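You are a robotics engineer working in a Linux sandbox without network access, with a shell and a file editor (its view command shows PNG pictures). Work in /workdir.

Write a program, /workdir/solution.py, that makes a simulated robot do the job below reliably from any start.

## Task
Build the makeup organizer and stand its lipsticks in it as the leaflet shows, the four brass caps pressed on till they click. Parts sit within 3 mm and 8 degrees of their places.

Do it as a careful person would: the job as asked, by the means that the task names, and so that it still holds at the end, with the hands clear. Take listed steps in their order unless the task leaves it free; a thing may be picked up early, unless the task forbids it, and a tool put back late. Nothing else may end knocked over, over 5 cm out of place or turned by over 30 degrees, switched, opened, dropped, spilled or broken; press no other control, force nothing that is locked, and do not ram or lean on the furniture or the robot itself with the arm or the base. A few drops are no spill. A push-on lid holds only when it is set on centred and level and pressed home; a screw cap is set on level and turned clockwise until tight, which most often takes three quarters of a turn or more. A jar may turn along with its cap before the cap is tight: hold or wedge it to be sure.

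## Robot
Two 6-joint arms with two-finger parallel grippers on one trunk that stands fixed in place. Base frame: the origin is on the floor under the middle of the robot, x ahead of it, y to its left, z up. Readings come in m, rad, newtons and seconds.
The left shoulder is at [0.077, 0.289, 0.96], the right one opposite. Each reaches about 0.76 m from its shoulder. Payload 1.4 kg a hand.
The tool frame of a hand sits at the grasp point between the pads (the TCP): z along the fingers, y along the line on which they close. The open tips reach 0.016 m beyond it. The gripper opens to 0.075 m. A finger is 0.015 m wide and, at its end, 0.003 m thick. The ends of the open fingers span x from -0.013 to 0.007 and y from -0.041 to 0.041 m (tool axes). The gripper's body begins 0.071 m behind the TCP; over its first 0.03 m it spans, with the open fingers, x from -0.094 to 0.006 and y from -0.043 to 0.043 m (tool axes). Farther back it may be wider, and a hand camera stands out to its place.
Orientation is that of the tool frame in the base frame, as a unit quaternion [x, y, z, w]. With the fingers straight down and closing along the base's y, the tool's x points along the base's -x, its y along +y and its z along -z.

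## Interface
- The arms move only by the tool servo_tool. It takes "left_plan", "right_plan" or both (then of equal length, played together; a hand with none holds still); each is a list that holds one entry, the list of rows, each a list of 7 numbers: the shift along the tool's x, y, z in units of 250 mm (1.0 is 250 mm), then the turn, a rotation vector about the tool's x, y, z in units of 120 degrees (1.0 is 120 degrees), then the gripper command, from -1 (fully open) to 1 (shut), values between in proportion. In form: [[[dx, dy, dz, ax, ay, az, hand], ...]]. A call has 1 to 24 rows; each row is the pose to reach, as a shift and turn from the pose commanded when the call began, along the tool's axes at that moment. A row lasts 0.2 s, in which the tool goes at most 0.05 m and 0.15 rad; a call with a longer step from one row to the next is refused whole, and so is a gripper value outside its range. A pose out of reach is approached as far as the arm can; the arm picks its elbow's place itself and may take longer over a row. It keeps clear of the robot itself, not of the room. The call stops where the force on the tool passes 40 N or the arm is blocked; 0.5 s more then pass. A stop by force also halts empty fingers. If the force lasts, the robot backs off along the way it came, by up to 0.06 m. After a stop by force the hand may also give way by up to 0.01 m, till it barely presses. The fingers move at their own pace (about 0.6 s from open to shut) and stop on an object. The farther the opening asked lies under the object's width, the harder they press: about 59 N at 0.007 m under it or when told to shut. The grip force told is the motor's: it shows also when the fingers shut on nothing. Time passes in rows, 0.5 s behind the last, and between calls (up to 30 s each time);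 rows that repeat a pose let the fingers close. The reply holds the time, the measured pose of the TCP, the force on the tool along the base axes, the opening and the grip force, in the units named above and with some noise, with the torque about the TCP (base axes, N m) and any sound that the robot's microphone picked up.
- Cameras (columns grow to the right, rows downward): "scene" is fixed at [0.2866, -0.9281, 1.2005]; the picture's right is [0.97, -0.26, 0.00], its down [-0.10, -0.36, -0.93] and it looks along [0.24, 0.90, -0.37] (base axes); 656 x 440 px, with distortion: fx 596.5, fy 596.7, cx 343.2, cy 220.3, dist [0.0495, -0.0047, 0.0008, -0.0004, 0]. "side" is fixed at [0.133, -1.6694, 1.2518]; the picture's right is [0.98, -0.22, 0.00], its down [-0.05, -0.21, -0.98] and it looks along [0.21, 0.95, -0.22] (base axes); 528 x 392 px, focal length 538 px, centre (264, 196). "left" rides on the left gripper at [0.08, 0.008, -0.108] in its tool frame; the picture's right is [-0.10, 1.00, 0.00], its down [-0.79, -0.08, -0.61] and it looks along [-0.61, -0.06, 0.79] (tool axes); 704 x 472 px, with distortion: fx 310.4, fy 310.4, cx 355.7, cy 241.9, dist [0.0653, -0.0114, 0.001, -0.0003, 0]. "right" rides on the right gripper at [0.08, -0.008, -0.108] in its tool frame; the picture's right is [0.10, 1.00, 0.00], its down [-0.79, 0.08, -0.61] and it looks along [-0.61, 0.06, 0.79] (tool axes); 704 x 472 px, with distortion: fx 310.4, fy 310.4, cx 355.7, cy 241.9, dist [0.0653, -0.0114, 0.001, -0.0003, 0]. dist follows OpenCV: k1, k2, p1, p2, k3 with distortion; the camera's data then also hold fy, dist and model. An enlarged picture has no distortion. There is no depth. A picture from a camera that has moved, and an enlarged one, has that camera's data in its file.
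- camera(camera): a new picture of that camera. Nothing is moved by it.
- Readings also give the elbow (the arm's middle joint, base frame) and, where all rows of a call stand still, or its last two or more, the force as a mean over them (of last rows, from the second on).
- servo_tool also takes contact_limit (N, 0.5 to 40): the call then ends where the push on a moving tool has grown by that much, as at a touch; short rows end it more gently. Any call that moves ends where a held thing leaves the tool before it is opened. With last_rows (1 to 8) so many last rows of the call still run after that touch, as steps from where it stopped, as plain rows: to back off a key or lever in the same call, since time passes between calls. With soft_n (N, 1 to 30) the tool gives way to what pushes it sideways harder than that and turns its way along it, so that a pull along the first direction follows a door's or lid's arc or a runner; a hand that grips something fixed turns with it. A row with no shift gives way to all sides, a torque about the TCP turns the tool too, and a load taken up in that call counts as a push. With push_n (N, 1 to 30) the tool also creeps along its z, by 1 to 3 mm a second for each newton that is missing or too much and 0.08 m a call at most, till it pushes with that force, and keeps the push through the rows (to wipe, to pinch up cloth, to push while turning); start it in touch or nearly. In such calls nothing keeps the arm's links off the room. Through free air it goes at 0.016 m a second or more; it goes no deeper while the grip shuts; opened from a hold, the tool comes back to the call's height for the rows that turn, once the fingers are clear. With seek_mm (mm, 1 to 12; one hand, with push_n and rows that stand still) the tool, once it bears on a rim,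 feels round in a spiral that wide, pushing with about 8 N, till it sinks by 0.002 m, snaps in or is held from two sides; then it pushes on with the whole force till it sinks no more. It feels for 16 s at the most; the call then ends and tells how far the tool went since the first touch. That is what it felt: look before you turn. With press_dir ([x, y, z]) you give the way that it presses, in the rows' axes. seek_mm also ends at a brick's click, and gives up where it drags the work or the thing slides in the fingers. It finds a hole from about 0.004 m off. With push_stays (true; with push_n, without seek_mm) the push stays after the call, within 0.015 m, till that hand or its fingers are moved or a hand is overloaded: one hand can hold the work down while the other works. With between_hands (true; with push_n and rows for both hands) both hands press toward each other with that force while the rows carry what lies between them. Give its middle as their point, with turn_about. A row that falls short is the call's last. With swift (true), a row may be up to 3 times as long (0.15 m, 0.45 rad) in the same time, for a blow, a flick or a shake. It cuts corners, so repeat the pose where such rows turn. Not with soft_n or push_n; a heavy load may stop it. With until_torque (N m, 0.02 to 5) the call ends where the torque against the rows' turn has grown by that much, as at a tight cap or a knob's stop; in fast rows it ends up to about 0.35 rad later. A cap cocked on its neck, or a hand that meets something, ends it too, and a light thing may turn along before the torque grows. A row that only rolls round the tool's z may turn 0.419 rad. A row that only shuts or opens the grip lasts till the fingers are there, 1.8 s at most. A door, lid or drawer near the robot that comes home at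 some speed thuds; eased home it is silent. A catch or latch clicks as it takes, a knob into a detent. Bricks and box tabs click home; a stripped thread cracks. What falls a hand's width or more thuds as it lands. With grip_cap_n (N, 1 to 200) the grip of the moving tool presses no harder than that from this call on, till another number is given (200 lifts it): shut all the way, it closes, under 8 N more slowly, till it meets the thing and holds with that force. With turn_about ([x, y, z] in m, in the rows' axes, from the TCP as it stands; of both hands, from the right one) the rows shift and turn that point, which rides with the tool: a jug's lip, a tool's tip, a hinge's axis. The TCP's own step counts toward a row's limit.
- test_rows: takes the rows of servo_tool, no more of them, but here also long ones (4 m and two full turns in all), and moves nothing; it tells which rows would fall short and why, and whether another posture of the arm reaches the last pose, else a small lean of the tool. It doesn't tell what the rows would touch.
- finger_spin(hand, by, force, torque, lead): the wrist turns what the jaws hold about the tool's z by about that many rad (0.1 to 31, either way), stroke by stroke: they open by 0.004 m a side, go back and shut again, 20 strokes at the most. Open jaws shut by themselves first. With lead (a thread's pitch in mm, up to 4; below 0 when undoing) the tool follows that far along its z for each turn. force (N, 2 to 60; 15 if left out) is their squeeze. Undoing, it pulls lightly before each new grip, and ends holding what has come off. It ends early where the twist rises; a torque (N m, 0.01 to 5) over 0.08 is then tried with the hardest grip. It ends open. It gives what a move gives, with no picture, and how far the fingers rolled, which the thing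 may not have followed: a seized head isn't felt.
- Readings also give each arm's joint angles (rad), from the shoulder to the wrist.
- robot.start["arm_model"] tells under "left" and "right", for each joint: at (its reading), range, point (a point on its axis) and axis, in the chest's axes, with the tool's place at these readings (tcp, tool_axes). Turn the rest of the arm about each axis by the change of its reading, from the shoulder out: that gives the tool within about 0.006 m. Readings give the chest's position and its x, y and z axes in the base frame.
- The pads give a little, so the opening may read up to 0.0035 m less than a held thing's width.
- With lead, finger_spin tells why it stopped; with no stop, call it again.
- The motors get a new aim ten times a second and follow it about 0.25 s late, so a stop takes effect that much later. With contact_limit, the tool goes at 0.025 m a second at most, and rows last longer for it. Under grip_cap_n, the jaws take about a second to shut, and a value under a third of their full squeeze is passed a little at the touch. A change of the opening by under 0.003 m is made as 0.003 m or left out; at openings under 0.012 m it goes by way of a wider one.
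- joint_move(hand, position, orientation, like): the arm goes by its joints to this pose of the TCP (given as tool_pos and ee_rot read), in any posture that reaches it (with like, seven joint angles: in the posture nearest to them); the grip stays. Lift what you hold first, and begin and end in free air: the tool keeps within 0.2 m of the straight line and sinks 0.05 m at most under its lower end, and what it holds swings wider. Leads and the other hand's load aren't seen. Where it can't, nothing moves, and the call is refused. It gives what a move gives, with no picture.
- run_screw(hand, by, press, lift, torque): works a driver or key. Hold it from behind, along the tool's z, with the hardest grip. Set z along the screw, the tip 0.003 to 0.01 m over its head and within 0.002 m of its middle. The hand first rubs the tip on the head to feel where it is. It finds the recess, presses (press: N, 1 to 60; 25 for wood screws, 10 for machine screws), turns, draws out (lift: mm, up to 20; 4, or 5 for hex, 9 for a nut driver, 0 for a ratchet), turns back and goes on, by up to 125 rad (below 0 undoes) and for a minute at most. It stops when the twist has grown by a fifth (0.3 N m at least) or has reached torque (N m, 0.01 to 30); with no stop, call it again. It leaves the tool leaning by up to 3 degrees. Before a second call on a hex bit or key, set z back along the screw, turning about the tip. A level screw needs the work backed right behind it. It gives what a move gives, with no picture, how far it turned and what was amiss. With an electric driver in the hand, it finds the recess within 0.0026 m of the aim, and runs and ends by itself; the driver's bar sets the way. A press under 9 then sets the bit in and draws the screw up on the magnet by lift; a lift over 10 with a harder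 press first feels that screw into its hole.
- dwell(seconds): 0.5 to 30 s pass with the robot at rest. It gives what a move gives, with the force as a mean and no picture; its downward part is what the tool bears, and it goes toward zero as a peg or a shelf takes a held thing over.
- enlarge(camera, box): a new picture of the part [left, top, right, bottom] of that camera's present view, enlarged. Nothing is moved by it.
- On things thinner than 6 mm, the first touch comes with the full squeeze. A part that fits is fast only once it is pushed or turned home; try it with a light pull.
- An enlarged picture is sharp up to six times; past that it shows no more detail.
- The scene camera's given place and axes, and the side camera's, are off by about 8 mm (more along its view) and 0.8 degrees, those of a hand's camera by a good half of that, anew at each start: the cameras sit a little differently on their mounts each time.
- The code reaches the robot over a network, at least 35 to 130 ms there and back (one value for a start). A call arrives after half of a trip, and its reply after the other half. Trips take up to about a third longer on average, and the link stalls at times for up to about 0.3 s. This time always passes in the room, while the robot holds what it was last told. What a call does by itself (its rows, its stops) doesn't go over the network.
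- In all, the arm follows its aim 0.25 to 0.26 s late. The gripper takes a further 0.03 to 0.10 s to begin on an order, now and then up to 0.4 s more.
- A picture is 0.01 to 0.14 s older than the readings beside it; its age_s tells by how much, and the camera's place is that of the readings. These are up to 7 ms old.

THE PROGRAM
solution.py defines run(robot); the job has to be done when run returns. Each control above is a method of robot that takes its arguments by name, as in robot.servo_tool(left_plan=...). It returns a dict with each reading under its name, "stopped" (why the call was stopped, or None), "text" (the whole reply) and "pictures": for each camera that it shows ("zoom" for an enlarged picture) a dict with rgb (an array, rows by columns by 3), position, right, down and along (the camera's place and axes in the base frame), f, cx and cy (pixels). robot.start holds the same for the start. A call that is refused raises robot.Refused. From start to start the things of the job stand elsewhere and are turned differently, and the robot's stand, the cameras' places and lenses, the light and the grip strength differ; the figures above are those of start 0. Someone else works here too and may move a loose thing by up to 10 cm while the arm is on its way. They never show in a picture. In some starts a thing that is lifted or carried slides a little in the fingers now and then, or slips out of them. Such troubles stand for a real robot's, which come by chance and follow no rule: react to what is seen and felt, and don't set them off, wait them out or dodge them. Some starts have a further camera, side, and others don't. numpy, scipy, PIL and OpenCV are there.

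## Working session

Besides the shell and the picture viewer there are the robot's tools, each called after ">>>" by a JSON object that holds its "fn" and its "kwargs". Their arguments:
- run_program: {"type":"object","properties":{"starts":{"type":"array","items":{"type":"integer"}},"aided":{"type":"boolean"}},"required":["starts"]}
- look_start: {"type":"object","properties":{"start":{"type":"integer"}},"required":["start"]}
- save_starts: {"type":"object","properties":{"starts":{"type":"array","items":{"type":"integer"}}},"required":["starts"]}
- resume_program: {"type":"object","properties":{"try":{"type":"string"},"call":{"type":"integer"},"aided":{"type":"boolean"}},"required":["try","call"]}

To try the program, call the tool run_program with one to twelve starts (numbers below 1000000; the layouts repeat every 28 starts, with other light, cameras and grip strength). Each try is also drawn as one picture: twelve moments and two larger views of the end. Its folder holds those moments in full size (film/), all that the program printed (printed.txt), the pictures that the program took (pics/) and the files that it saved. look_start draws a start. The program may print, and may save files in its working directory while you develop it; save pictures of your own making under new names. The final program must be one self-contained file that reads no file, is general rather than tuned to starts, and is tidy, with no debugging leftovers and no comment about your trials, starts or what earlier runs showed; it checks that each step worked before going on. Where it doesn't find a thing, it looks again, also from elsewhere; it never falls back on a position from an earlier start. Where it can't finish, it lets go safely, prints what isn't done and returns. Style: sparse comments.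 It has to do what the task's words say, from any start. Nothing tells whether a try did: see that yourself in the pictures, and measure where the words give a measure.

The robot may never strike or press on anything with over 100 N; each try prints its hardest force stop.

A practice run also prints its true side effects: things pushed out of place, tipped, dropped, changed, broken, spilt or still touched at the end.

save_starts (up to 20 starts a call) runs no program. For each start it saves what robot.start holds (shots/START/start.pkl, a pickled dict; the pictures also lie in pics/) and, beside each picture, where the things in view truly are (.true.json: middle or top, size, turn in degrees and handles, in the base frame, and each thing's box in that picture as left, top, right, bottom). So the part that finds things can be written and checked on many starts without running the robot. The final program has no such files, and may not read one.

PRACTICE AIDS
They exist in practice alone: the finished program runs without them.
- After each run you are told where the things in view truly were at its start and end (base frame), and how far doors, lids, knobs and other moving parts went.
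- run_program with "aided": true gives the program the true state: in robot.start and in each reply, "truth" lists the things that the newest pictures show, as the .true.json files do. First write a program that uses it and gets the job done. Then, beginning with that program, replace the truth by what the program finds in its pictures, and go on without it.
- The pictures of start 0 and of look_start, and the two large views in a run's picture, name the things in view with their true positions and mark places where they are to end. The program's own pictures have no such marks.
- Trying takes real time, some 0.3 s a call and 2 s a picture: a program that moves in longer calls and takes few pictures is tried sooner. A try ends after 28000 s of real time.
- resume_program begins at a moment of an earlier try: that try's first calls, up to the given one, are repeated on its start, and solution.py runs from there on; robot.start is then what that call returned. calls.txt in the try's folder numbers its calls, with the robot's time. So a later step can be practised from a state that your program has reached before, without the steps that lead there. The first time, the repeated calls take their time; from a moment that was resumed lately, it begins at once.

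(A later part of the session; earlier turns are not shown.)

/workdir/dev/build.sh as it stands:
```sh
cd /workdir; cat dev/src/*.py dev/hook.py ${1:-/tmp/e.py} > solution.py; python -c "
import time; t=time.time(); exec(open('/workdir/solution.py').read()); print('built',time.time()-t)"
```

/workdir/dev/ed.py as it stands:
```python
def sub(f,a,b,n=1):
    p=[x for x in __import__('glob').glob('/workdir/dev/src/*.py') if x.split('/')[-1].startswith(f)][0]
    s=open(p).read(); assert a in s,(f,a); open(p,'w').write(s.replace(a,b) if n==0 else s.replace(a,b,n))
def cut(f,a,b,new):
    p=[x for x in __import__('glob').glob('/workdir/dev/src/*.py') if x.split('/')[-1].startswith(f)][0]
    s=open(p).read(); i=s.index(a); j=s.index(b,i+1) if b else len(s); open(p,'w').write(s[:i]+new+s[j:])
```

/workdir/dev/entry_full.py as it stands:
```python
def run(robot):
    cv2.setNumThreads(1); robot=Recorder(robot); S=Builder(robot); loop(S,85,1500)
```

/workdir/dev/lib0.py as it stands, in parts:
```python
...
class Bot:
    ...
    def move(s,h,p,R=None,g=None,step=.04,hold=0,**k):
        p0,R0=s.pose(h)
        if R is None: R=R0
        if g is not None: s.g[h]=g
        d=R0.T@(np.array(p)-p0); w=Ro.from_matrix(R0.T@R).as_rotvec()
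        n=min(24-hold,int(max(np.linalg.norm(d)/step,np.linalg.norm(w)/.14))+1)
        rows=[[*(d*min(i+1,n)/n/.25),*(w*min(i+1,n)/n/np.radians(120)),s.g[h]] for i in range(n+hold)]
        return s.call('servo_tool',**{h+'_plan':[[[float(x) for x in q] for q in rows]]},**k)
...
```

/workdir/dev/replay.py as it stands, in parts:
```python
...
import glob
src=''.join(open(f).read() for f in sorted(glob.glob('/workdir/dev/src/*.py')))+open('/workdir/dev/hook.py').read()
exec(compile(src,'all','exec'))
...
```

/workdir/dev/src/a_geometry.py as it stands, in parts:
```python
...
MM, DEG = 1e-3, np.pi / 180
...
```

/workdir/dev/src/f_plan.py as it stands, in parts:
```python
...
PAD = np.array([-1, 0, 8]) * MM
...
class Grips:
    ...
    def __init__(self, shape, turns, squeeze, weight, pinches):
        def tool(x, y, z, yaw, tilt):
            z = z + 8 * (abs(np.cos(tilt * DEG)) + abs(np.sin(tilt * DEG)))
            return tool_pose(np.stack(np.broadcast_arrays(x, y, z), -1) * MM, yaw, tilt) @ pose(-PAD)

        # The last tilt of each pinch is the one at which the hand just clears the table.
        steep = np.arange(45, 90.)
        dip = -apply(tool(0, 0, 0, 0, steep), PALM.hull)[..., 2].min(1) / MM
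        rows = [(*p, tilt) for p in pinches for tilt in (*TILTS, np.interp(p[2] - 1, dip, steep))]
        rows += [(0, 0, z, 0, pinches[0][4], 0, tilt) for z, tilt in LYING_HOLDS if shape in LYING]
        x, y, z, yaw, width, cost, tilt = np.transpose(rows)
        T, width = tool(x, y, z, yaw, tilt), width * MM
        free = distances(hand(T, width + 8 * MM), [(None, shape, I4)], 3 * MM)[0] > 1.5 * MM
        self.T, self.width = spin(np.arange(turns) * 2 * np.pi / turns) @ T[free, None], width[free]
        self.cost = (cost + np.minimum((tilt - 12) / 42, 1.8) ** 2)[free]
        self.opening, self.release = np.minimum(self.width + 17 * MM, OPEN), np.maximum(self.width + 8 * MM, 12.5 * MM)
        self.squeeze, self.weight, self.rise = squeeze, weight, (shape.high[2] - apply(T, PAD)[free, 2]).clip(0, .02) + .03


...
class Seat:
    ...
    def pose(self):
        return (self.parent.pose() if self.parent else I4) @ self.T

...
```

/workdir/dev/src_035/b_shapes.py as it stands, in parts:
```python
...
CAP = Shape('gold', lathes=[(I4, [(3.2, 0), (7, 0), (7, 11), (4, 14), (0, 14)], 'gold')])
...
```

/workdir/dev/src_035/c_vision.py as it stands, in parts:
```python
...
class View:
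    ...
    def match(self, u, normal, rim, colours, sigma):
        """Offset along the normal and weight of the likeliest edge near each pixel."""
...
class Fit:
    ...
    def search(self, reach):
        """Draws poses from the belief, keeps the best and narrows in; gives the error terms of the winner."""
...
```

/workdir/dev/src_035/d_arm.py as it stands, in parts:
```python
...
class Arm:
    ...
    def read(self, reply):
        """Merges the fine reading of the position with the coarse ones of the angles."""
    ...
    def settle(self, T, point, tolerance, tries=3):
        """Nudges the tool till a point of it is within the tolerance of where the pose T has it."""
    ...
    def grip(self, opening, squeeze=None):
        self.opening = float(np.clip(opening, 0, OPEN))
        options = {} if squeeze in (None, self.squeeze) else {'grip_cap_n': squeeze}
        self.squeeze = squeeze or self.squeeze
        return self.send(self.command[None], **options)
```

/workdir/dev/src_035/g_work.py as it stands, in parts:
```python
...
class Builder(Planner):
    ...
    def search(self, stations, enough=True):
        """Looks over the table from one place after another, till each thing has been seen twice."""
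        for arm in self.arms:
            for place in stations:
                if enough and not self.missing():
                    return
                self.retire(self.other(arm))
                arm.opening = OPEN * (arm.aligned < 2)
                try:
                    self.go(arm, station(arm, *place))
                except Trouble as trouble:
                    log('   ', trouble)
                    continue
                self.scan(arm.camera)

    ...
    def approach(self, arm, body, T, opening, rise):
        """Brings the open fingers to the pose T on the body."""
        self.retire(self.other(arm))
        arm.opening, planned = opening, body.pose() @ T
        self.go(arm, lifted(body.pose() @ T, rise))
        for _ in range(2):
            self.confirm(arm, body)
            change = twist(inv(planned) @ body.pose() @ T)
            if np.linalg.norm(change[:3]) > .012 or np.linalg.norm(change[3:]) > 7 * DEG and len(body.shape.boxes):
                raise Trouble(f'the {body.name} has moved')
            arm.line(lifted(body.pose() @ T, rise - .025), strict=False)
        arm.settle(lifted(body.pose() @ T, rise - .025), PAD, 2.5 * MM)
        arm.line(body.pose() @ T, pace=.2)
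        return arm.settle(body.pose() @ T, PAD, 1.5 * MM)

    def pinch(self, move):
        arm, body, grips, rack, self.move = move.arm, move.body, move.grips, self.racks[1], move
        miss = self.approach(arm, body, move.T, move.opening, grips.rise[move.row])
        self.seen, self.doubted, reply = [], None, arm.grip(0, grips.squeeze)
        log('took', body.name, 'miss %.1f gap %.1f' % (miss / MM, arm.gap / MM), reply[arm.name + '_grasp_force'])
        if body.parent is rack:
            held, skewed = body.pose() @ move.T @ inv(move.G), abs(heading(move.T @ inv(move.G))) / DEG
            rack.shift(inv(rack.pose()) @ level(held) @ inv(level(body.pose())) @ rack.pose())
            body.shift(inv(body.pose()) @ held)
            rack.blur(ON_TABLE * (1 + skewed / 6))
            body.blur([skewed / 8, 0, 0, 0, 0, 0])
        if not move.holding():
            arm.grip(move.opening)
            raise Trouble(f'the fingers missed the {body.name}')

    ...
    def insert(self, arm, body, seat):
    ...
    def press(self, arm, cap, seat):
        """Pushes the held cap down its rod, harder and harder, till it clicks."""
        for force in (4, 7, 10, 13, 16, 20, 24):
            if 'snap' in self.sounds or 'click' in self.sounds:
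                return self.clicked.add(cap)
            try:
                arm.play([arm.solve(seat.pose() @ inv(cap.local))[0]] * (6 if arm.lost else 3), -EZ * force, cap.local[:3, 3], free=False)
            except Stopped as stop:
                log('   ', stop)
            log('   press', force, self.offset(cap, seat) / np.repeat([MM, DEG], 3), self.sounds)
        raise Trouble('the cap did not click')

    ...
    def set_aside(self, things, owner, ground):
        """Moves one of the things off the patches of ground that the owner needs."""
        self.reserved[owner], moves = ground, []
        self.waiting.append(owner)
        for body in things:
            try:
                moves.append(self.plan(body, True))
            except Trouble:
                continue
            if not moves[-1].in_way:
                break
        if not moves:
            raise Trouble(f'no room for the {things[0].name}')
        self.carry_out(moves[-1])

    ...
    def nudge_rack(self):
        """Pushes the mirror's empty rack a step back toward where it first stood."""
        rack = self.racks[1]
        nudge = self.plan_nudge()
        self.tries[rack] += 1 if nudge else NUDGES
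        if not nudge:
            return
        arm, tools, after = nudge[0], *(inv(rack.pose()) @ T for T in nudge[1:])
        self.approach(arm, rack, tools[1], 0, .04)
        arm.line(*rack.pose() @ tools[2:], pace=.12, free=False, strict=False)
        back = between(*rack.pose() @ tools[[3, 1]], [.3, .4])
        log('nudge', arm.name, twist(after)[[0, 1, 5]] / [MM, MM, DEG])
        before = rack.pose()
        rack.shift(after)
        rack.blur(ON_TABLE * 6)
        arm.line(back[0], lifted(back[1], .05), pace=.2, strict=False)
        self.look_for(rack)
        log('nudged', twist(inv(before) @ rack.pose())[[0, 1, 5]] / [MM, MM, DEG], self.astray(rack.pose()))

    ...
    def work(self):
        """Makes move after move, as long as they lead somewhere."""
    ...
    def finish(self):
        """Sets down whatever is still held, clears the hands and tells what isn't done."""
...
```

View /tmp/m.png

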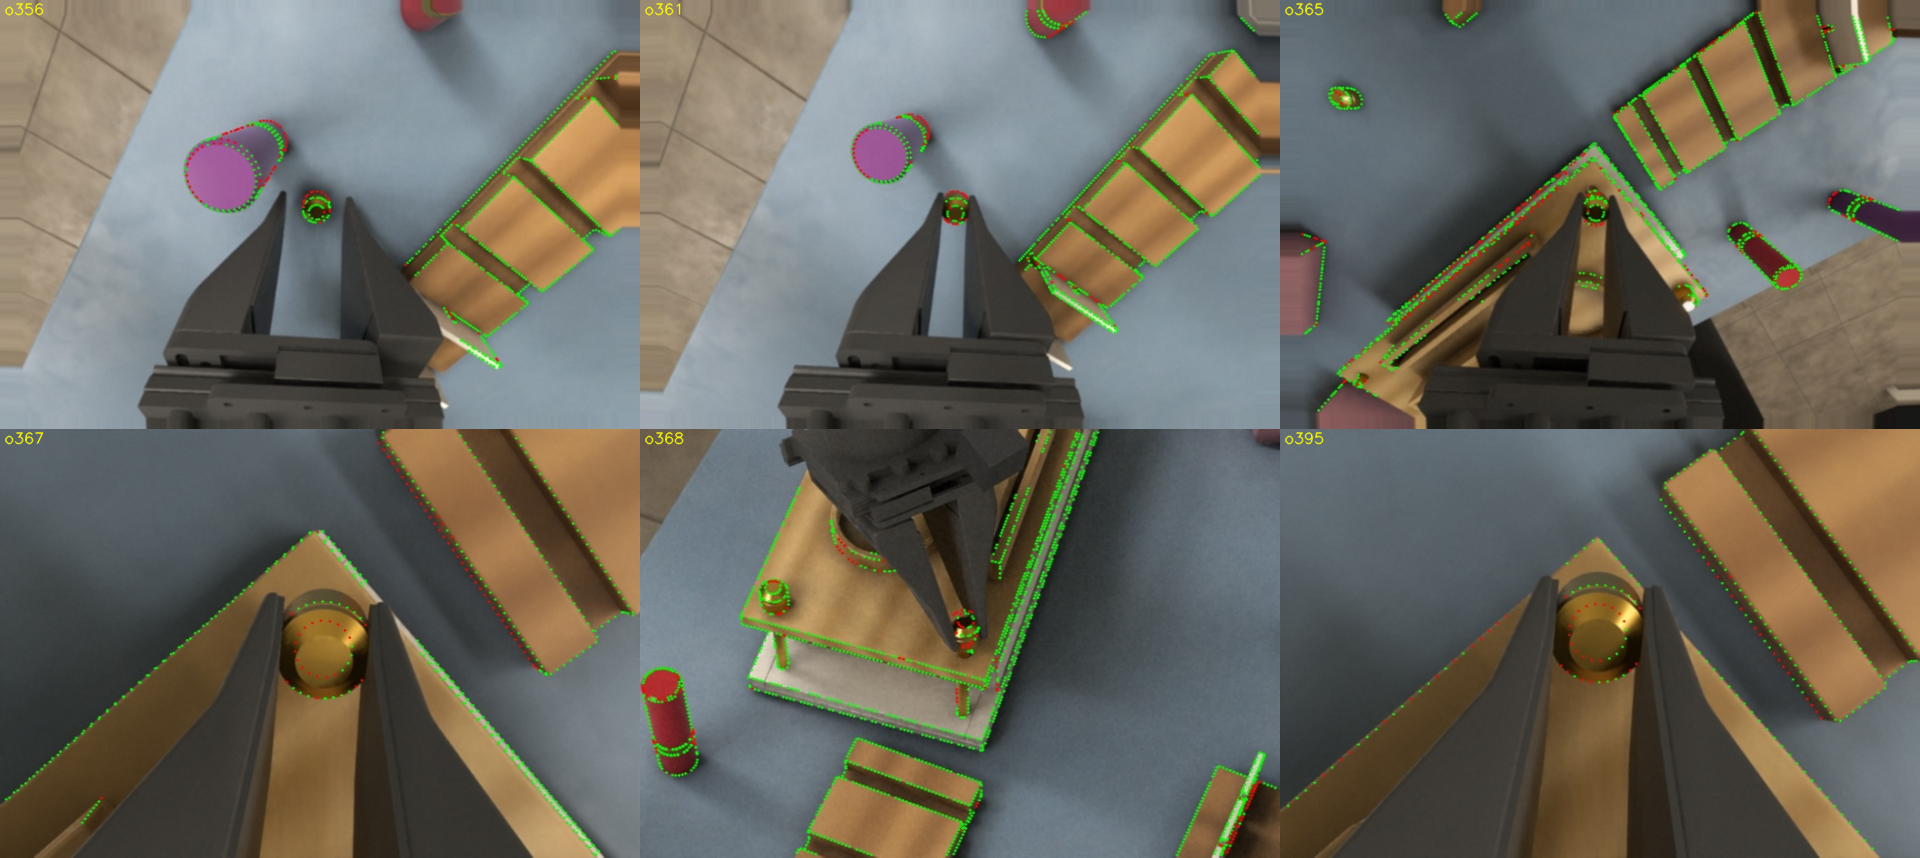

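```bash
cd /workdir; python - <<'E'
import sys; sys.path.insert(0,'dev')
from ed import *
sub('f_','''        self.cost = (cost + np.minimum((tilt - 12) / 42, 1.8) ** 2)[free]
''','''        # Under a hand that leans back, the camera sees a cap end on and can't tell its tilt.
        self.cost = (cost + np.minimum((tilt - 12) / 42, 1.8) ** 2 + (shape is CAP) * (10 - tilt).clip(0) / 8)[free]
''')
E
grep -n "deck" runs/035_start165/log.txt | grep -v "look " | cut -c1-200; python dev/lip.py 035 | tail -40; grep -h -B12 "drawer is not shut" runs/035*/log.txt | grep "pushed\|inspected\|push " | cut -c1-150
```

```text
8:   guess deck 0.88 [0.73 0.41] -39 False 0.5 282 45
9:   guess deck 0.84 [0.72 0.43] 158 True 0.73 270 126
10:   guess deck 0.73 [0.71 0.39] -84 False 0.33 302 -6
11:   guess deck 0.68 [ 0.53 -0.25] 82 False 0.32 203 -13
12:   sense deck [127.  58.] 70
289:plan deck left row 136 tilt 54 skew 0 0 cost 2.4 6.4 15.8 park [0.5  0.55] -90 ['drawer']
319:plan deck left row 136 tilt 54 skew 0 0 cost 2.5 1.2 6.8 park [0.53 0.55] -120 []
325:took deck miss 4.7 gap 15.5 59.9
337:placed deck [-0.04 -0.72 -0.01  0.    0.01  0.03]
339:plan deck left row 4 tilt 28 skew 0 0 cost 0.4 0.3 0.8 seat []
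347:took deck miss 1.2 gap 6.6 59.8
373:placed deck [-0.68  0.83 -0.3   0.08 -0.05  0.03]
1459:   faint deck
1513:   faint deck
1595:END deck True [-0.23  0.68 -0.04  0.05 -0.02 -0.01]
 o l20 last[-0.1 -0.3] tilt[ 0.1 -0.1] seen[-0.2 -0.6] true[-0.9 0.3]
166 p l20 last[0.3 0.8] tilt[ 0.1 -0. ] seen[0.2 0.8] true[-137.2 53.5]
 o l10 last[ 0.5 -0.3] tilt[ 0. -0.1] seen[-0.3 0.3] true[-0.2 -0.2]
167 p l28 last[ 0.2 -0.1] tilt[-0. -0.1] seen[1. 1.9] true[0.5 2.6]
 o r28 last[-1.2 1.5] tilt[0.1 0.2] seen[ 0.9 -1.1] true[ 0.5 -0.9]
 p r20 last[ 0.8 -0.3] tilt[-0.1 -0.1] seen[ 0.9 -0.3] true[ 1. -0.4]
 r l28 last[-0.4 -0.7] tilt[0.1 0.1] seen[-0.3 0.2] true[0.5 0. ]
168 p l28 last[-0.3 -0.1] tilt[-0.1 0.1] seen[-0.3 0.7] true[-0.1 0.7]
 r l20 last[-0.3 0.7] tilt[0. 0.] seen[0.5 0.7] true[1.6 0.5]
 o r28 last[ 0.7 -1.3] tilt[-0.2 -0. ] seen[-1.2 2.2] true[-1.8 1.8]
 o r35 last[ 0.1 -1.1] tilt[-0. -0.] seen[0.7 0.3] true[-1. -0.3]
169 p r65 last[ 0.8 -0.7] tilt[-0.1 -0.2] seen[ 1. -0.] true[ 2.4 -0.6]
 r l20 last[-0.5 -0.3] tilt[-0.1 0.1] seen[-0.2 0.1] true[ 1.3 -1. ]
 o r35 last[ 1.5 -0.9] tilt[-0. -0.1] seen[ 1.5 -0.1] true[0.6 0. ]
170 r l42 last[ 0.2 -0.8] tilt[-0.1 0.2] seen[2.5 1.1] true[2. 1.5]
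 o r47 last[-1.1 -0.2] tilt[-0.3 0.2] seen[ 1.3 -0.8] true[-0.1 -1. ]
 p l35 last[-0.6 -1. ] tilt[-0.1 -0. ] seen[0. 0.1] true[-0.2 1. ]
 o l35 last[-0.6 -0.1] tilt[ 0.1 -0. ] seen[ 2.7 -1. ] true[0.7 0.2]
 o l35 last[ 1. -0.6] tilt[-0.1 -0.1] seen[ 2.6 -0.2] true[0.7 0.2]
 o l35 last[-0.2 0.5] tilt[0.1 0.1] seen[1.8 0. ] true[-0.5 1. ]
171 p l35 last[ 0.7 -0. ] tilt[ 0. -0.] seen[1.6 0.9] true[1. 1.]
 o l42 last[ 0.4 -0.6] tilt[-0.2 0. ] seen[0.7 1.6] true[0.9 2. ]
 r l35 last[-0.4 -0.2] tilt[ 0.2 -0. ] seen[4.1 0.3] true[3.9 0.9]
 r l35 last[ 0.6 -0.9] tilt[-0.2 -0.1] seen[2. 0.2] true[2. 0.3]
 p l28 last[ 0. -1.1] tilt[-0.1 0.1] seen[ 1.1 -0.9] true[ 0.8 -0.5]
 r l35 last[ 1. -0.5] tilt[-0.1 -0.3] seen[ 2.4 -1.1] true[ 1.8 -0.7]
172 p r20 last[ 1. -0.1] tilt[-0. -0.2] seen[ 0.1 -0.3] true[0.3 0.3]
 r r20 last[-0.6 0.1] tilt[0.1 0.3] seen[-0.8 0.5] true[-1.9 1.3]
 o r57 last[ 1.3 -0.8] tilt[-0.3 -0.4] seen[ 1.9 -0.6] true[ 0.4 -1.2]
173 p l42 last[ 0. -0.4] tilt[ 0. -0.] seen[-0.7 1.5] true[-0.4 1.5]
 o l28 last[-0.3 -0.6] tilt[0. 0.] seen[-0.7 1.3] true[-0.5 1. ]
 r l47 last[-0.6 -1. ] tilt[-0.3 0.1] seen[-0.9 1.2] true[0.6 1.7]
174 p r28 last[ 0.7 -1.2] tilt[-0.4 -0.2] seen[ 1. -2.] true[ 0.8 -1.8]
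 p r28 last[-0. 0.2] tilt[0.1 0.1] seen[-0.7 1.3] true[-1. 1.3]
 o r61 last[ 0.1 -1.2] tilt[-0.4 -0. ] seen[1. 0.3] true[-0.9 0.3]
 r r20 last[ 0.3 -1.4] tilt[-0.3 -0.1] seen[0.3 0.6] true[-0.2 1.3]
175 p l28 last[-1.3 -0.4] tilt[-0.1 0.1] seen[ 1.9 -0.1] true[1.5 0.5]
 o l28 last[0.1 0.2] tilt[ 0.2 -0. ] seen[-1.3 -0.1] true[-3.1 -0.1]
 r l28 last[ 0.1 -0.3] tilt[-0.1 0. ] seen[ 1.2 -0.4] true[0.1 0.3]
 o l28 last[1. 0.4] tilt[ 0.2 -0.2] seen[0.2 0.7] true[-1.2 1.1]
   pushed [ 4.34 -1.66  5.7   1.06 -0.72 -0.09]
   pushed [ 5.    1.34  6.38  0.38 -0.52 -0.78]
   inspected drawer 1 False [-0.29 -1.2   6.04 -0.04 -3.47 -0.04] [0.26 0.19 0.14 0.13 0.14 0.23]
   pushed [-6.95 -2.36  5.57  0.62  1.17  0.46]
   pushed [-5.51  0.09  6.01  0.04  0.48  0.5 ]
   inspected drawer 1 False [ 0.77 -1.2   1.83 -0.    0.67 -0.03] [0.31 0.24 0.1  0.1  0.1  0.34]
   pushed [-1.96 -1.92  3.48  0.2   0.34 -0.31]
   pushed [-2.32 -0.81  3.05 -0.37  0.01  0.48]
   inspected drawer 1 False [ 0.24 -1.24  1.27 -0.03 -1.16 -0.03] [0.27 0.2  0.1  0.1  0.1  0.29]
   inspected drawer 0 False [ 0.   -1.2   1.99  0.    0.    0.  ] [0.5 3.2 0.1 0.1 0.1 0.6]
```

```bash
cd /workdir; cat dev/src/d_arm.py; cat dev/hook.py | head -80
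```

```text
# ---------------------------------------------------------------- the arms

LOW = np.array([-2.583, -1.536, .035, -1.536, .035, -2.059])
HIGH = np.array([3.019, 2.059, 3.054, 1.536, 3.107, 2.059])
ZERO = np.array([0, 0, 90, 90, 90, 0]) * DEG
UPPER_ARM, FOREARM, FOREARM_BEND = .264, np.hypot(.245, .06), np.arctan2(.06, .245)
STIFFNESS = np.array([80, 80, 80, 10, 10, 10])
FRICTION = np.array([6, 13.8, 8.8, 5.4, 7, 6]) * MM
BACKLASH = np.array([2.1, .6, 0, 0, .7, .6]) * MM
FINGERS_DOWN = np.diag([-1., 1, -1, 1])
STRETCHED, ELBOW = .67, np.array([0, -.49, 1, -.51, 0, 0])
OPEN = .075
LOOSE = (8, 8, 0, 0, 0, 8)


def tool_pose(p, yaw, tilt):
    """Fingers down, then tilted toward the direction yaw (degrees)."""
    return pose(p) @ spin(np.multiply(yaw, DEG)) @ turn(np.multiply.outer(tilt, -EY * DEG)) @ FINGERS_DOWN


def between(A, B, shares):
    d = twist(inv(A) @ B)
    return A @ pose(np.outer(shares, d[:3])) @ turn(np.outer(shares, d[3:]))


def hand(T, gap):
    return [(FINGERS[k], T @ pose(np.multiply.outer(gap * k / 2, EY))) for k in (1, -1)] + [(PALM, T)]


def picture_pose(picture):
    u, _, vt = np.linalg.svd(np.column_stack([picture[k] for k in ('right', 'down', 'along')]))
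    return pose(picture['position'], u @ vt)


class Camera(Frame):
    def __init__(self, belief, parent, T, sigma, name, picture):
        super().__init__(belief, parent, T, sigma)
        self.name, self.plain, self.samples, self.table_colour = name, View(picture, self), [], np.array([95., 115, 140])


class Body(Frame):
    def __init__(self, belief, name, shape, parent=None, T=I4):
        super().__init__(belief, parent, T)
        self.name, self.shape, self.known = name, shape, False
        self.sense, self.credit, self.play, self.rests = 0, 0, (LOOSE, I4), [I4]


class Arm:
    """Kinematics with the estimated errors, and moves that allow for the joints' friction and softness."""

    def __init__(self, scene, name):
        self.scene, self.name, self.side = scene, name, 1 if name == 'left' else -1
        belief, start, s = scene.belief, scene.robot.start, self.side
        self.axes = np.array([[0, 0, -s], EY, EY, EY, [s, 0, 0], [0, 0, s]], float)
        self.nominal = np.array([mm(60, 300 * s, 960), mm(20, 0, 0), mm(0, 0, 264), mm(245, 0, 60), mm(0, 0, -74), I4,
                                 mm(-44, 0, -166.3) @ FINGERS_DOWN])
        self.shoulder, self.links = self.nominal[0, :3, 3], []
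        for T, axis, shift, lean, offset in zip(self.nominal, [*self.axes, EZ], ((12, 8, 5), 3, 4, 4, 3, 3, 4),
                                                (.8, .3, .4, .4, .4, .4, .4), (.8, .8, .8, 2.4, 2.4, 2.4, 0)):
            self.links.append(Frame(belief, self.links[-1] if self.links else None, T,
                                    np.r_[np.broadcast_to(shift, 3), np.hypot(lean, offset * axis)]))
        self.tool = self.links[-1]
        model = start['arm_model'][name]
        chest = pose(start['chest position'], np.transpose(start['chest axes']))
        mount = inv(chest @ pose(model['tcp'], np.transpose(model['tool_axes']))) @ picture_pose(start['pictures'][name])
        self.mount = pose(mount[:3, 3], Rotation.from_matrix(mount[:3, :3]).as_matrix())
        self.camera = Camera(belief, self.tool, self.mount, [3.5, 3.5, 7, .5, .5, .5], name, start['pictures'][name])
        self.fingers, self.aligned = Body(belief, 'fingers', FINGER_EDGES, self.tool), 0
        self.fingers.blur([.4, .4, .4, 1, 1, 1])
        self.reading, self.slack, self.way, self.bias = None, np.zeros(6), np.zeros(6), np.zeros(6)
        self.command, self.lost, self.squeeze, self.opening = None, True, 200, OPEN
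        self.held, self.weight, self.sag = None, 0., np.zeros(6)
        self.read(start)

    def chain(self, q, links=None):
        """Poses after each joint, and of the tool."""
        links = [link.local for link in self.links] if links is None else links
        joints, poses = turn((q - ZERO)[..., None] * self.axes), [I4]
        for j in range(6):
            poses.append(poses[-1] @ links[j] @ joints[..., j, :, :])
        return poses[1:] + [poses[-1] @ links[6]]

    def ideal_ik(self, T):
        x, z = T[..., :3, 0], T[..., :3, 2]
        wrist = T[..., :3, 3] - .1663 * z - .044 * x - self.shoulder
        bearing = np.arctan2(wrist[..., 1], wrist[..., 0])
        out = unit(wrist * [1, 1, 0])
        across = out[..., [1, 0, 2]] * [-1, 1, 1]
        pitch = np.arctan2((z * out).sum(-1), -z[..., 2])
        u = (wrist * out).sum(-1) - .02 - .074 * np.sin(pitch)
        v = wrist[..., 2] + .074 * np.cos(pitch)
        span = np.hypot(u, v)
        d = span.clip(.05, .5145)
        q2 = np.arctan2(u, v) - np.arccos((d * d + UPPER_ARM ** 2 - FOREARM ** 2) / (2 * d * UPPER_ARM))
        q3 = np.arccos((d * d - UPPER_ARM ** 2 - FOREARM ** 2) / (2 * UPPER_ARM * FOREARM)) + FOREARM_BEND
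        n = out * np.cos(pitch)[..., None] + EZ * np.sin(pitch)[..., None]
        roll = np.arctan2((np.cross(n, x) * z).sum(-1), -(n * x).sum(-1))
        swing = np.arcsin((z * across).sum(-1).clip(-1, 1))
        q = np.stack([-self.side * bearing, q2, q3, np.pi - pitch - q2 - q3, np.pi / 2 + self.side * swing,
                      self.side * roll], -1)
        limits = np.minimum(q - LOW, HIGH - q) - [0, .05, .05, .05, .3, .05]
        return q, np.minimum(limits.min(-1), np.minimum(6 * (.505 - span), 3 * (span - .19)))

    def solve(self, T, rounds=4):
        """Joint angles that truly bring the tool to T, and the room left to the limits (negative: out of reach)."""
        q, room = self.ideal_ik(self.nominal[0] @ inv(self.links[0].local) @ T)
        for _ in range(rounds):
            q, room = self.ideal_ik(self.chain(q, self.nominal)[6] @ inv(self.chain(q)[6]) @ T)
        return q, room

    def motion(self, q, point, links=None):
        """How each joint moves a point of the tool and turns the tool: (..., 6 joints, 6)."""
        P = self.chain(q, links)
        axes = np.stack([T[..., :3, :3] @ axis for T, axis in zip(P, self.axes)], -2)
        levers = np.stack([apply(P[6], point) - T[..., :3, 3] for T in P[:6]], -2)
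        return np.concatenate([np.cross(axes, levers), axes], -1)

    def read(self, reply):
        """Merges the fine reading of the position with the coarse ones of the angles."""
        q = np.array(reply[self.name + '_joint angles'])[[0, 1, 3, 4, 5, 6]]
        T, trust = self.chain(q, self.nominal)[6], np.repeat([12, 1], 3)
        turned = Rotation.from_quat(reply[self.name + '_ee_rot']) * Rotation.from_matrix(T[:3, :3].T)
        error = np.r_[reply[self.name + '_tool_pos'] - T[:3, 3], turned.as_rotvec()] * trust
        J = self.motion(q, np.zeros(3), self.nominal) * trust
        self.note(q + np.linalg.solve(J @ J.T + np.eye(6), J @ error))
        self.gap = reply[self.name + '_finger_gap']

    def note(self, reading):
        change = reading - (reading if self.reading is None else self.reading)
        self.slack = np.clip(self.slack + change, -BACKLASH, BACKLASH)
        self.reading, self.q = reading, reading - self.slack
        for link, axis, angle, moved in zip(self.links, self.axes, self.q - ZERO, abs(change)):
            link.joint = turn(axis * angle)
            link.blur(np.r_[0, 0, 0, axis * np.sqrt(.07 ** 2 * moved + .03 ** 2 * min(moved / .01, 1))])
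        self.tool.blur(np.repeat([.8, .1], 3) * np.sqrt(np.linalg.norm(change)))

    def balls(self, q):
        """Centres of the balls that enclose the arm."""
        P = self.chain(q)
        p = [T[..., :3, 3] for T in P]
        bend = apply(P[2], np.array([.06, 0, .06]))
        return np.array([p[1] + (p[2] - p[1]) * s for s in np.linspace(.2, 1, 5)]
                        + [bend + (p[3] - bend) * s for s in np.linspace(0, 1, 5)]
                        + [p[4], apply(P[3], np.array([.055, 0, -.074])), apply(P[6], np.array([-.044, 0, -.125]))])

    def solids(self, q, gap, load=None):
        T = self.chain(q)[6]
        return hand(T, gap) + [(BALL, pose(c)) for c in self.balls(q)[2:]] + ([(load.shape, T @ load.local)] if load else [])

    def give(self, q, force, point):
        """How far the joints yield when the tool exerts a force at one of its points."""
        return self.motion(q, point)[..., :3] @ force / STIFFNESS

    def send(self, commands, **options):
        poses, last = [], self.chain(self.command, self.nominal)[6]
        for T in self.chain(commands, self.nominal)[6]:
            d = twist(inv(last) @ T)
            n = int(max(np.linalg.norm(d[:3]) / .049, np.linalg.norm(d[3:]) / .147)) + 1
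            poses.extend(between(last, T, np.arange(1, n + 1) / n))
            last = T
        last, self.command = self.chain(self.command, self.nominal)[6], commands[-1]
        for k in range(0, len(poses), 24):
            rows = twist(inv(last) @ np.array(poses[k:k + 24])) / np.repeat([.25, 120 * DEG], 3)
            rows = np.c_[rows, np.full(len(rows), 1 - 2 * self.opening / OPEN)]
            reply = self.scene.call('servo_tool', **{self.name + '_plan': [rows.round(7).tolist()]}, **options)
            last = poses[k:k + 24][-1]
            if reply['stopped'] or 'out of reach' in reply['text']:
                self.command, self.lost, self.sag = self.reading, True, np.zeros(6)
                raise Stopped(f'the {self.name} arm was stopped: {reply["stopped"] or "out of reach"}')
        return reply

    def take_command(self):
        """After a stop the commanded pose is unknown; this sets it anew."""
        T = self.chain(self.reading + self.sag, self.nominal)[6]
        try:
            self.scene.call('joint_move', hand=self.name, position=T[:3, 3].tolist(),
                            orientation=Rotation.from_matrix(T[:3, :3]).as_quat().tolist())
            self.lost = False
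        except self.scene.robot.Refused:
            pass
        self.command, self.bias = self.ideal_ik(T)[0], np.zeros(6)

    def play(self, path, push=None, point=np.zeros(3), rest=2, free=True):
        """Runs through the joint angles, one set a row. In free air the lag that is left is learnt."""
        path = np.array(path)
        sag = np.zeros_like(path)
        if self.held:
            sag += self.give(path, EZ * self.weight, apply(self.held.local, self.held.shape.centre))
        if push is not None:
            sag += self.give(path, push, point)
        share = np.minimum(np.arange(1, len(path) + 1) / min(len(path), 6), 1)[:, None]
        sag += (1 - share) * (self.sag - sag[0])
        q, lag, travel, commands = self.q, self.command - self.q - self.sag, np.zeros(6), []
        for target, yielded in zip(path, sag):
            moves = abs(target - q) > .4 * MM
            way = np.where(moves, np.sign(target - q), self.way)
            travel = travel * (way == self.way) + abs(target - q) * moves
            self.way, q = way, np.where(moves, target, q)
            lag = np.where(moves, self.bias + way * FRICTION, lag)
            commands.append(q + lag + yielded)
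        before, self.sag = self.q, sag[-1]
        reply = self.send(np.array(commands + commands[-1:] * rest))
        self.slack = np.where(travel > 10 * MM, self.way * BACKLASH, self.slack)
        self.q = self.reading - self.slack
        if free and self.q[2] > STRETCHED - .07:
            news = (self.command - self.q - self.sag - self.way * FRICTION - self.bias).clip(-3 * MM, 3 * MM)
            moved = (travel > 10 * MM) | ((self.q - before) * self.way > .7 * MM)
            stuck = ~moved & (travel > 0)
            self.bias = self.bias + np.where(moved, .2 * news, stuck * .5 * self.way * np.minimum(travel, 2 * MM))
        return reply

    def glide(self, via, pace=1., **options):
        """Moves through the given joint angles, slowing toward the end."""
        via = np.array([self.q, *via])
        fine = np.vstack([np.linspace(a, b, 8, endpoint=False) for a, b in zip(via, via[1:])] + [via[-1:]])
        T = self.chain(fine)[6]
        d = twist(inv(T[:-1]) @ T[1:])
        rows = np.r_[0, np.cumsum(np.maximum(np.linalg.norm(d[:, :3], axis=1) / .04, np.linalg.norm(d[:, 3:], axis=1) / .125))]
        share = np.linspace(0, 1, int(rows[-1] / pace * 1.15) + 3)[1:]
        share = np.interp(share, [0, .75, 1], [0, .85, 1])
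        return self.play(np.column_stack([np.interp(share * rows[-1], rows, x) for x in fine.T]), **options)

    def line(self, *targets, pace=.4, strict=True, **options):
        """Moves the tool straight through the targets; unless strict, as near to them as the arm can."""
        corners = [self.tool.pose(), *targets]
        q, room = self.solve(np.concatenate([between(a, b, np.arange(1, 7) / 6) for a, b in zip(corners, corners[1:])]))
        if strict and room.min() < -.06:
            raise Trouble(f'out of the {self.name} arm\'s reach')
        return self.glide(q.clip(LOW + .02, HIGH - .02), pace, **options)

    def rise(self, height):
        self.line(lifted(self.tool.pose(), height), pace=.25, strict=False)

    def settle(self, T, point, tolerance, tries=3):
        """Nudges the tool till a point of it is within the tolerance of where the pose T has it."""
        for k in range(tries + 1):
            now = self.tool.pose()
            miss = np.linalg.norm(np.r_[apply(now, point) - apply(T, point), twist(inv(now) @ T)[3:] * .03])
            if miss < tolerance or k == tries:
                return miss
            q = self.solve(T)[0]
            # A nearly straight elbow hardly moves the tool, and does not follow small orders.
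            self.play([q + (q[2] < STRETCHED - .07) * np.clip(self.q[2] - q[2], -.03, .03) * ELBOW])

    def relax(self):
        """Takes the push off whatever the tool touches."""
        start, self.way, self.sag = self.command, np.zeros(6), np.zeros(6)
        self.send(start + np.minimum(np.arange(1, 5) / 3, 1)[:, None] * (self.q + self.bias - start))

    def grip(self, opening, squeeze=None):
        self.opening = float(np.clip(opening, 0, OPEN))
        options = {} if squeeze in (None, self.squeeze) else {'grip_cap_n': squeeze}
        self.squeeze = squeeze or self.squeeze
        return self.send(self.command[None], **options)


# ---- development harness (not part of the final program)
import os as _os, pickle as _pickle, time as _time, zlib as _zlib
np.set_printoptions(precision=2, suppress=True, linewidth=220)
class Recorder:
    def __init__(s, robot):
        s.robot, s.start, s.Refused, s.n = robot, robot.start, robot.Refused, 0
        s.file = open('tape.pkl', 'wb'); s.keep('start', {}, robot.start)
    def keep(s, name, kw, r):
        if isinstance(r, dict):
            r = dict(r); r['pictures'] = {c: {**p, 'rgb': cv2.imencode('.png', p['rgb'], [cv2.IMWRITE_PNG_COMPRESSION, 1])[1]} for c, p in r['pictures'].items()}
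        _pickle.dump((name, kw, r), s.file); s.file.flush()
    def __getattr__(s, name):
        def call(**kw):
            try: r = getattr(s.robot, name)(**kw)
            except s.Refused as e: s.keep(name, kw, str(e)); log('REFUSED', name, e); raise
            s.n += 1; s.keep(name, kw, r)
            if 'truth' in r: s.truth = r['truth']
            if r.get('stopped') or r.get('heard') not in (None,'','snap'): log('EVENT',s.n,r.get('time_s'),r.get('stopped'),'|',r.get('heard'))
            return r
        return call
_log = []
def log(*a):
    if not _log: _log.append(open('log.txt', 'w'))
    print(*a, file=_log[0], flush=True)
class _Pk(_pickle.Pickler):
    def persistent_id(s, o):
        if isinstance(o, Recorder): return 'robot'
        if isinstance(o, type) and globals().get(o.__name__) is o: return ('g', o.__name__)
        if isinstance(o, Shape): return ('l', LIPSTICKS.index(o)) if o in LIPSTICKS else ('g', [k for k, v in globals().items() if v is o][0])
        if isinstance(o, View): return ('v', o.f, tuple(o.c), o.w, o.h)
def checkpoint(S, tag=''):
    name = f'ck{S.robot.n + 1}.pkl'; _Pk(open(name, 'wb')).dump(S); log('CHECKPOINT', S.robot.n, tag, 'cpu %.0f' % _time.process_time(), 'rss', __import__('resource').getrusage(0).ru_maxrss//1024)
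def restore(path, robot):
    class U(_pickle.Unpickler):
        def persistent_load(s, p):
            if p == 'robot': return robot
            if p[0] == 'v':
                v = View.__new__(View); v.f, v.c, v.w, v.h = p[1], np.array(p[2]), p[3], p[4]; return v
            return globals()[p[1]] if p[0] == 'g' else LIPSTICKS[p[1]]
    return U(open(path, 'rb')).load()
_look = Scene.look; _shots = [0]
def _look2(S, camera, points=None):
    view, seen = _look(S, camera, points); _shots[0] += 1
    if isinstance(S.robot, Recorder):
        im = view.image.astype(np.uint8)[..., ::-1].copy(); known = [b for b in S.bodies if b.known]
        f = Fit(view, [b for b in known if b in seen or b.parent is not None or b.shape.radius > .1], S.blockers)
        if f.bodies: f.sample()
        if f.count:
            f.linearise(); o, w = view.match(f.u, f.normal, f.rim, f.colours, 1.2 * max(1, view.f * MM / np.median(f.depth) / 5))
            for u, k in zip(f.u, w): cv2.circle(im, tuple(np.rint(u * 8).astype(int)), 6, (0, 255, 0) if k > .4 else (0, 0, 255), -1, cv2.LINE_AA, 3)
        cv2.imwrite('o%03d.jpg' % S.robot.n, im); log('  picture', S.robot.n)
    return view, seen
Scene.look = _look2
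_digest = Scene.digest
def _digest2(S, view):
    if type(S.robot) is not Recorder: return _digest(S, view)
    import io; buf = io.BytesIO(); g, S.glimpses = S.glimpses, []; _Pk(buf).dump(S); S.glimpses = g
    at = _log[0].tell() if _log else 0; seen = _digest(S, view)
    text = open('log.txt').read()[at:] if _log else ''
    if any(w in text for w in ('refit', 'missed', 'faint')) or any(a.held and a.held not in seen for a in S.arms) or S.move and S.move.body not in seen:
        open('snap%d.pkl' % S.robot.n, 'wb').write(buf.getvalue())
    return seen
Scene.digest = _digest2
def load(path,robot):
    S=restore('/workdir/runs/'+path,robot); robot.n=int(path.split('ck')[1][:-4])-1
    class R: start=tape0(path.split('/')[0])
    F=Builder(R)
    for k,v in F.__dict__.items(): S.__dict__.setdefault(k,v)
    for a,b in zip(S.arms+S.bodies,F.arms+F.bodies):
        for k,v in b.__dict__.items(): a.__dict__.setdefault(k,v)
    return S,F
def tape0(run):
    r=_pickle.load(open('/workdir/shots/0/start.pkl','rb')); return r
def reseat(S,F):
    m=dict(zip(F.bodies,S.bodies)); new=list(F.seats.values())
    for s in new: s.parent=m[s.parent]
    S.seats={b:min(new,key=lambda n:abs(n.T-s.T).max()) for b,s in S.seats.items()}
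    S.steps=[[m[b] for b in st] for st in F.steps]; S.drags=S.drags if isinstance(S.drags,Counter) else Counter({S.base:S.drags}); S.jobs=[]; S.workloads[:]=np.nan
def which(robot,paths):
    q=np.r_[robot.start['left_tool_pos'],robot.start['right_tool_pos']]
```

```bash
cd /workdir; cat > dev/mkfinal.py <<'E'
import glob,re,ast,sys
s=''.join(open(p).read() for p in sorted(glob.glob('/workdir/dev/src/*.py')))
s=''.join(l for l in s.splitlines(True) if not re.match(r'\s*(log|checkpoint)\(',l))
for a,b in [
 ("except Trouble as trouble:\n                    continue","except Trouble:\n                    continue"),
 ("except Trouble as trouble:\n            return False","except Trouble:\n            return False"),
 ("except Stopped as stop:\n","except Stopped:\n                pass\n"),
 ("        miss = self.approach(arm, body, move.T","        self.approach(arm, body, move.T"),
 ("        self.seen, self.doubted, reply = [], None, arm.grip(0, grips.squeeze)\n","        self.seen, self.doubted = [], None\n        arm.grip(0, grips.squeeze)\n"),
 ("        return arm.settle(body.pose() @ T, PAD, 1.5 * MM)","        arm.settle(body.pose() @ T, PAD, 1.5 * MM)"),
 ("            if miss < tolerance or k == tries:\n                return miss\n","            if miss < tolerance:\n                return\n"),
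 ("        for k in range(tries + 1):\n            now","        for _ in range(tries):\n            now"),
 ("        before = rack.pose()\n",""),
 ]:
    assert a in s,a
    s=s.replace(a,b)
s=s.rstrip()+'''


def run(robot):
    cv2.setNumThreads(1)
    builder = Builder(robot)
    builder.work()
    builder.finish()
'''
s=re.sub(r'\n{4,}','\n\n\n',s)
tree=ast.parse(s)
for f in ast.walk(tree):
    if isinstance(f,ast.FunctionDef):
        st={n.id for n in ast.walk(f) if isinstance(n,ast.Name) and isinstance(n.ctx,ast.Store)}|{a.arg for a in f.args.args}
        ld={n.id for n in ast.walk(f) if isinstance(n,ast.Name) and isinstance(n.ctx,ast.Load)}
        if st-ld-{'_','self'}: print('unused in',f.name,st-ld-{'_','self'})
words=re.findall(r'\w+',s)
for n in ast.walk(tree):
    if isinstance(n,(ast.FunctionDef,ast.ClassDef)) and words.count(n.name)<2 and n.name!='run': print('unused def',n.name)
    if isinstance(n,ast.Name) and n.id.isupper() and words.count(n.id)<2: print('unused const',n.id)
at={n.attr for n in ast.walk(tree) if isinstance(n,ast.Attribute) and isinstance(n.ctx,ast.Store)}-{n.attr for n in ast.walk(tree) if isinstance(n,ast.Attribute) and isinstance(n.ctx,ast.Load)}
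print('attrs never read',at)
assert not re.search(r'(?<![.\w])(log|checkpoint|open)\(',s)
open(sys.argv[1] if len(sys.argv)>1 else '/tmp/final.py','w').write(s); print(len(s.splitlines()),'lines, longest',max(map(len,s.splitlines())))
E
python dev/mkfinal.py; cat dev/dryall.sh; (sh dev/build.sh dev/entry_full.py; timeout 560 sh dev/dryall.sh "7 20 12 3" "25 4 8 16" "-s5"; tail -n 8 /tmp/o1 /tmp/o2 | cut -c1-200)
```

```text
unused def spread
attrs never read set()
2609 lines, longest 151
# dryall.sh "starts a" "starts b" flags
export OMP_NUM_THREADS=1 OPENBLAS_NUM_THREADS=1; cd /workdir
python dev/dry.py $1 $3 > /tmp/o1 2>&1 & python dev/dry.py $2 $3 > /tmp/o2 2>&1; wait
built 1.6585378646850586
==> /tmp/o1 <==
7 ok parks 3 drags 3 base 0.48 0.08 169 rack 0.49/2 worst 5.4 long divi 112s  
20 ok parks 7 drags 1 base 0.46 -0.02 -99 rack 0.75/3 worst 7.9 long divi 149s  
12 ok parks 9 drags 2 base 0.52 0.06 170 rack 0.83/0 worst 7.1 long divi 137s  
3 ok parks 4 drags 1 base 0.48 0.10 170 rack 0.80/0 worst 6.5 long divi 92s  

==> /tmp/o2 <==
25 ok parks 5 drags 1 base 0.46 0.04 -79 rack 0.53/1 worst 7.2 long divi 111s  
4 ok parks 2 drags 1 base 0.46 -0.00 -89 rack 0.78/1 worst 5.4 long divi 103s  
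8 ok parks 3 drags 2 base 0.44 -0.08 179 rack 0.52/2 worst 3.5 long divi 91s  
16 ok parks 4 drags 1 base 0.46 -0.02 -90 rack 0.80/0 worst 3.8 long divi 95s  unknown 1
```

```bash
cd /workdir; cat dev/final.py; ls runs/035_start175 | grep -v "^o[0-9]\|^ck\|^snap"; sed -n 80,140p dev/hook.py; df -h /workdir | tail -1
```

```text
# final.py batch: true places of the parts in the base's frame at the last time each was seen
import sys,glob,numpy as np
sys.path.insert(0,'/workdir/dev'); from moves import truths
WANT={'wall':[(100,0),(0,0),(-100,0)],'deck':[(0,0)],'drawer':[(50,-5.4),(-50,-5.4)],'long':[(-42,-14)],'short':[(-27.6,-14),(-56.4,-14)],'mirror':[(0,46)],'cup':[(58,-12)],'red':[(-70.9,-28.4)],'purple':[(-42,-28.4)],'orange':[(-13.1,-28.4)],'cap':[(x,y) for x in (122,-122) for y in (50,-50)]}
def rel(t,b):
    a=np.radians(b['yaw']); d=(np.array(t['centre'])-b['centre'])*1000
    return np.array([d[0]*np.cos(a)+d[1]*np.sin(a),-d[0]*np.sin(a)+d[1]*np.cos(a),t['centre'][2]*1000,(t['yaw']-b['yaw']+45)%90-45,t['tilt']])
if __name__=='__main__':
  for run in sorted(glob.glob(f'/workdir/runs/{sys.argv[1]}_start*'),key=lambda r:int(r.split('start')[1])):
    if len(sys.argv)>2 and run.split('start')[1] not in sys.argv[2:]: continue
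    last={}
    for i,n,k,r in truths(run.split('/')[-1]):
        T=r.get('truth',[]); b=[t for t in T if 'base' in t['name']]
        for t in T if b else ():
            kind=[w for w in WANT if w in t['name']]
            if kind:
                v=rel(t,b[0]); e=[v[:2]-w for w in WANT[kind[0]]]; j=np.argmin(np.linalg.norm(e,axis=1))
                if np.linalg.norm(e[j])<40 and v[2]>765: last[kind[0],j]=np.r_[e[j],v[2:]]
    print(run.split('/')[-1],' | '.join('%s %.1f %.1f %.0f%s t%.0f'%(k[0],*v[:3],' y%.0f'%v[3] if k[0] not in ('cup','cap','red','purple','orange') else '',v[4]) for k,v in sorted(last.items()) if np.hypot(*v[:2])>1.2 or v[4]>1.5 or k[0]=='drawer'))
calls.txt
film
film.png
log.txt
pics
printed.txt
solution.py
tape.pkl
    q=np.r_[robot.start['left_tool_pos'],robot.start['right_tool_pos']]
    def far(p):
        S=restore('/workdir/runs/'+p,robot); return abs(np.concatenate([a.chain(a.reading,a.nominal)[6][:3,3] for a in S.arms])-q).max()
    S,F=load(min(paths,key=far),robot); reseat(S,F); return S
def perturb(size):
    init=Fitting.__init__
    def new(s,arm,body,seat,attempt):
        init(s,arm,body,seat,attempt)
        if seat.parent and body.shape not in LIPSTICKS:
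            d=RANDOM.choice([-1,1],3)*RANDOM.uniform(.5,1,3)*size*MM*[1,1,.7/s.lever]; s.aim[[0,1,5]]+=d; log('   perturbed',d/[MM,MM,DEG])
    Fitting.__init__=new
class Cap(BaseException): pass
_checkpoint=checkpoint; _limits={}
def checkpoint(S,tag=''):
    _checkpoint(S,tag)
    if not S.move and (_time.time()>_limits['time'] or S.robot.n>_limits['calls'] or _limits['until'](S)): raise Cap
def loop(S,minutes=85,calls=1600,until=lambda S:False):
    _limits.update(time=_time.time()+60*minutes,calls=S.robot.n+calls,until=until)
    try: S.work()
    except Cap: log('CAPPED'); print('CAPPED')
    S.finish()
    for b,s in S.seats.items(): log('END',b.name,b in S.done-S.given_up,S.offset(b,s)/np.repeat([MM,DEG],3) if b.parent is s.parent else '')
    log('END rack',twist(inv(S.rack_home@RACK_MIDDLE)@S.racks[1].pose()@RACK_MIDDLE)[[0,1,5]]/[MM,MM,DEG])
/dev/vda        252G   24G   58G  30% /
```

```bash
cd /workdir; cp -r dev/src dev/src_036; sh dev/build.sh dev/entry_full.py
```

```text
built 1.0456018447875977
```

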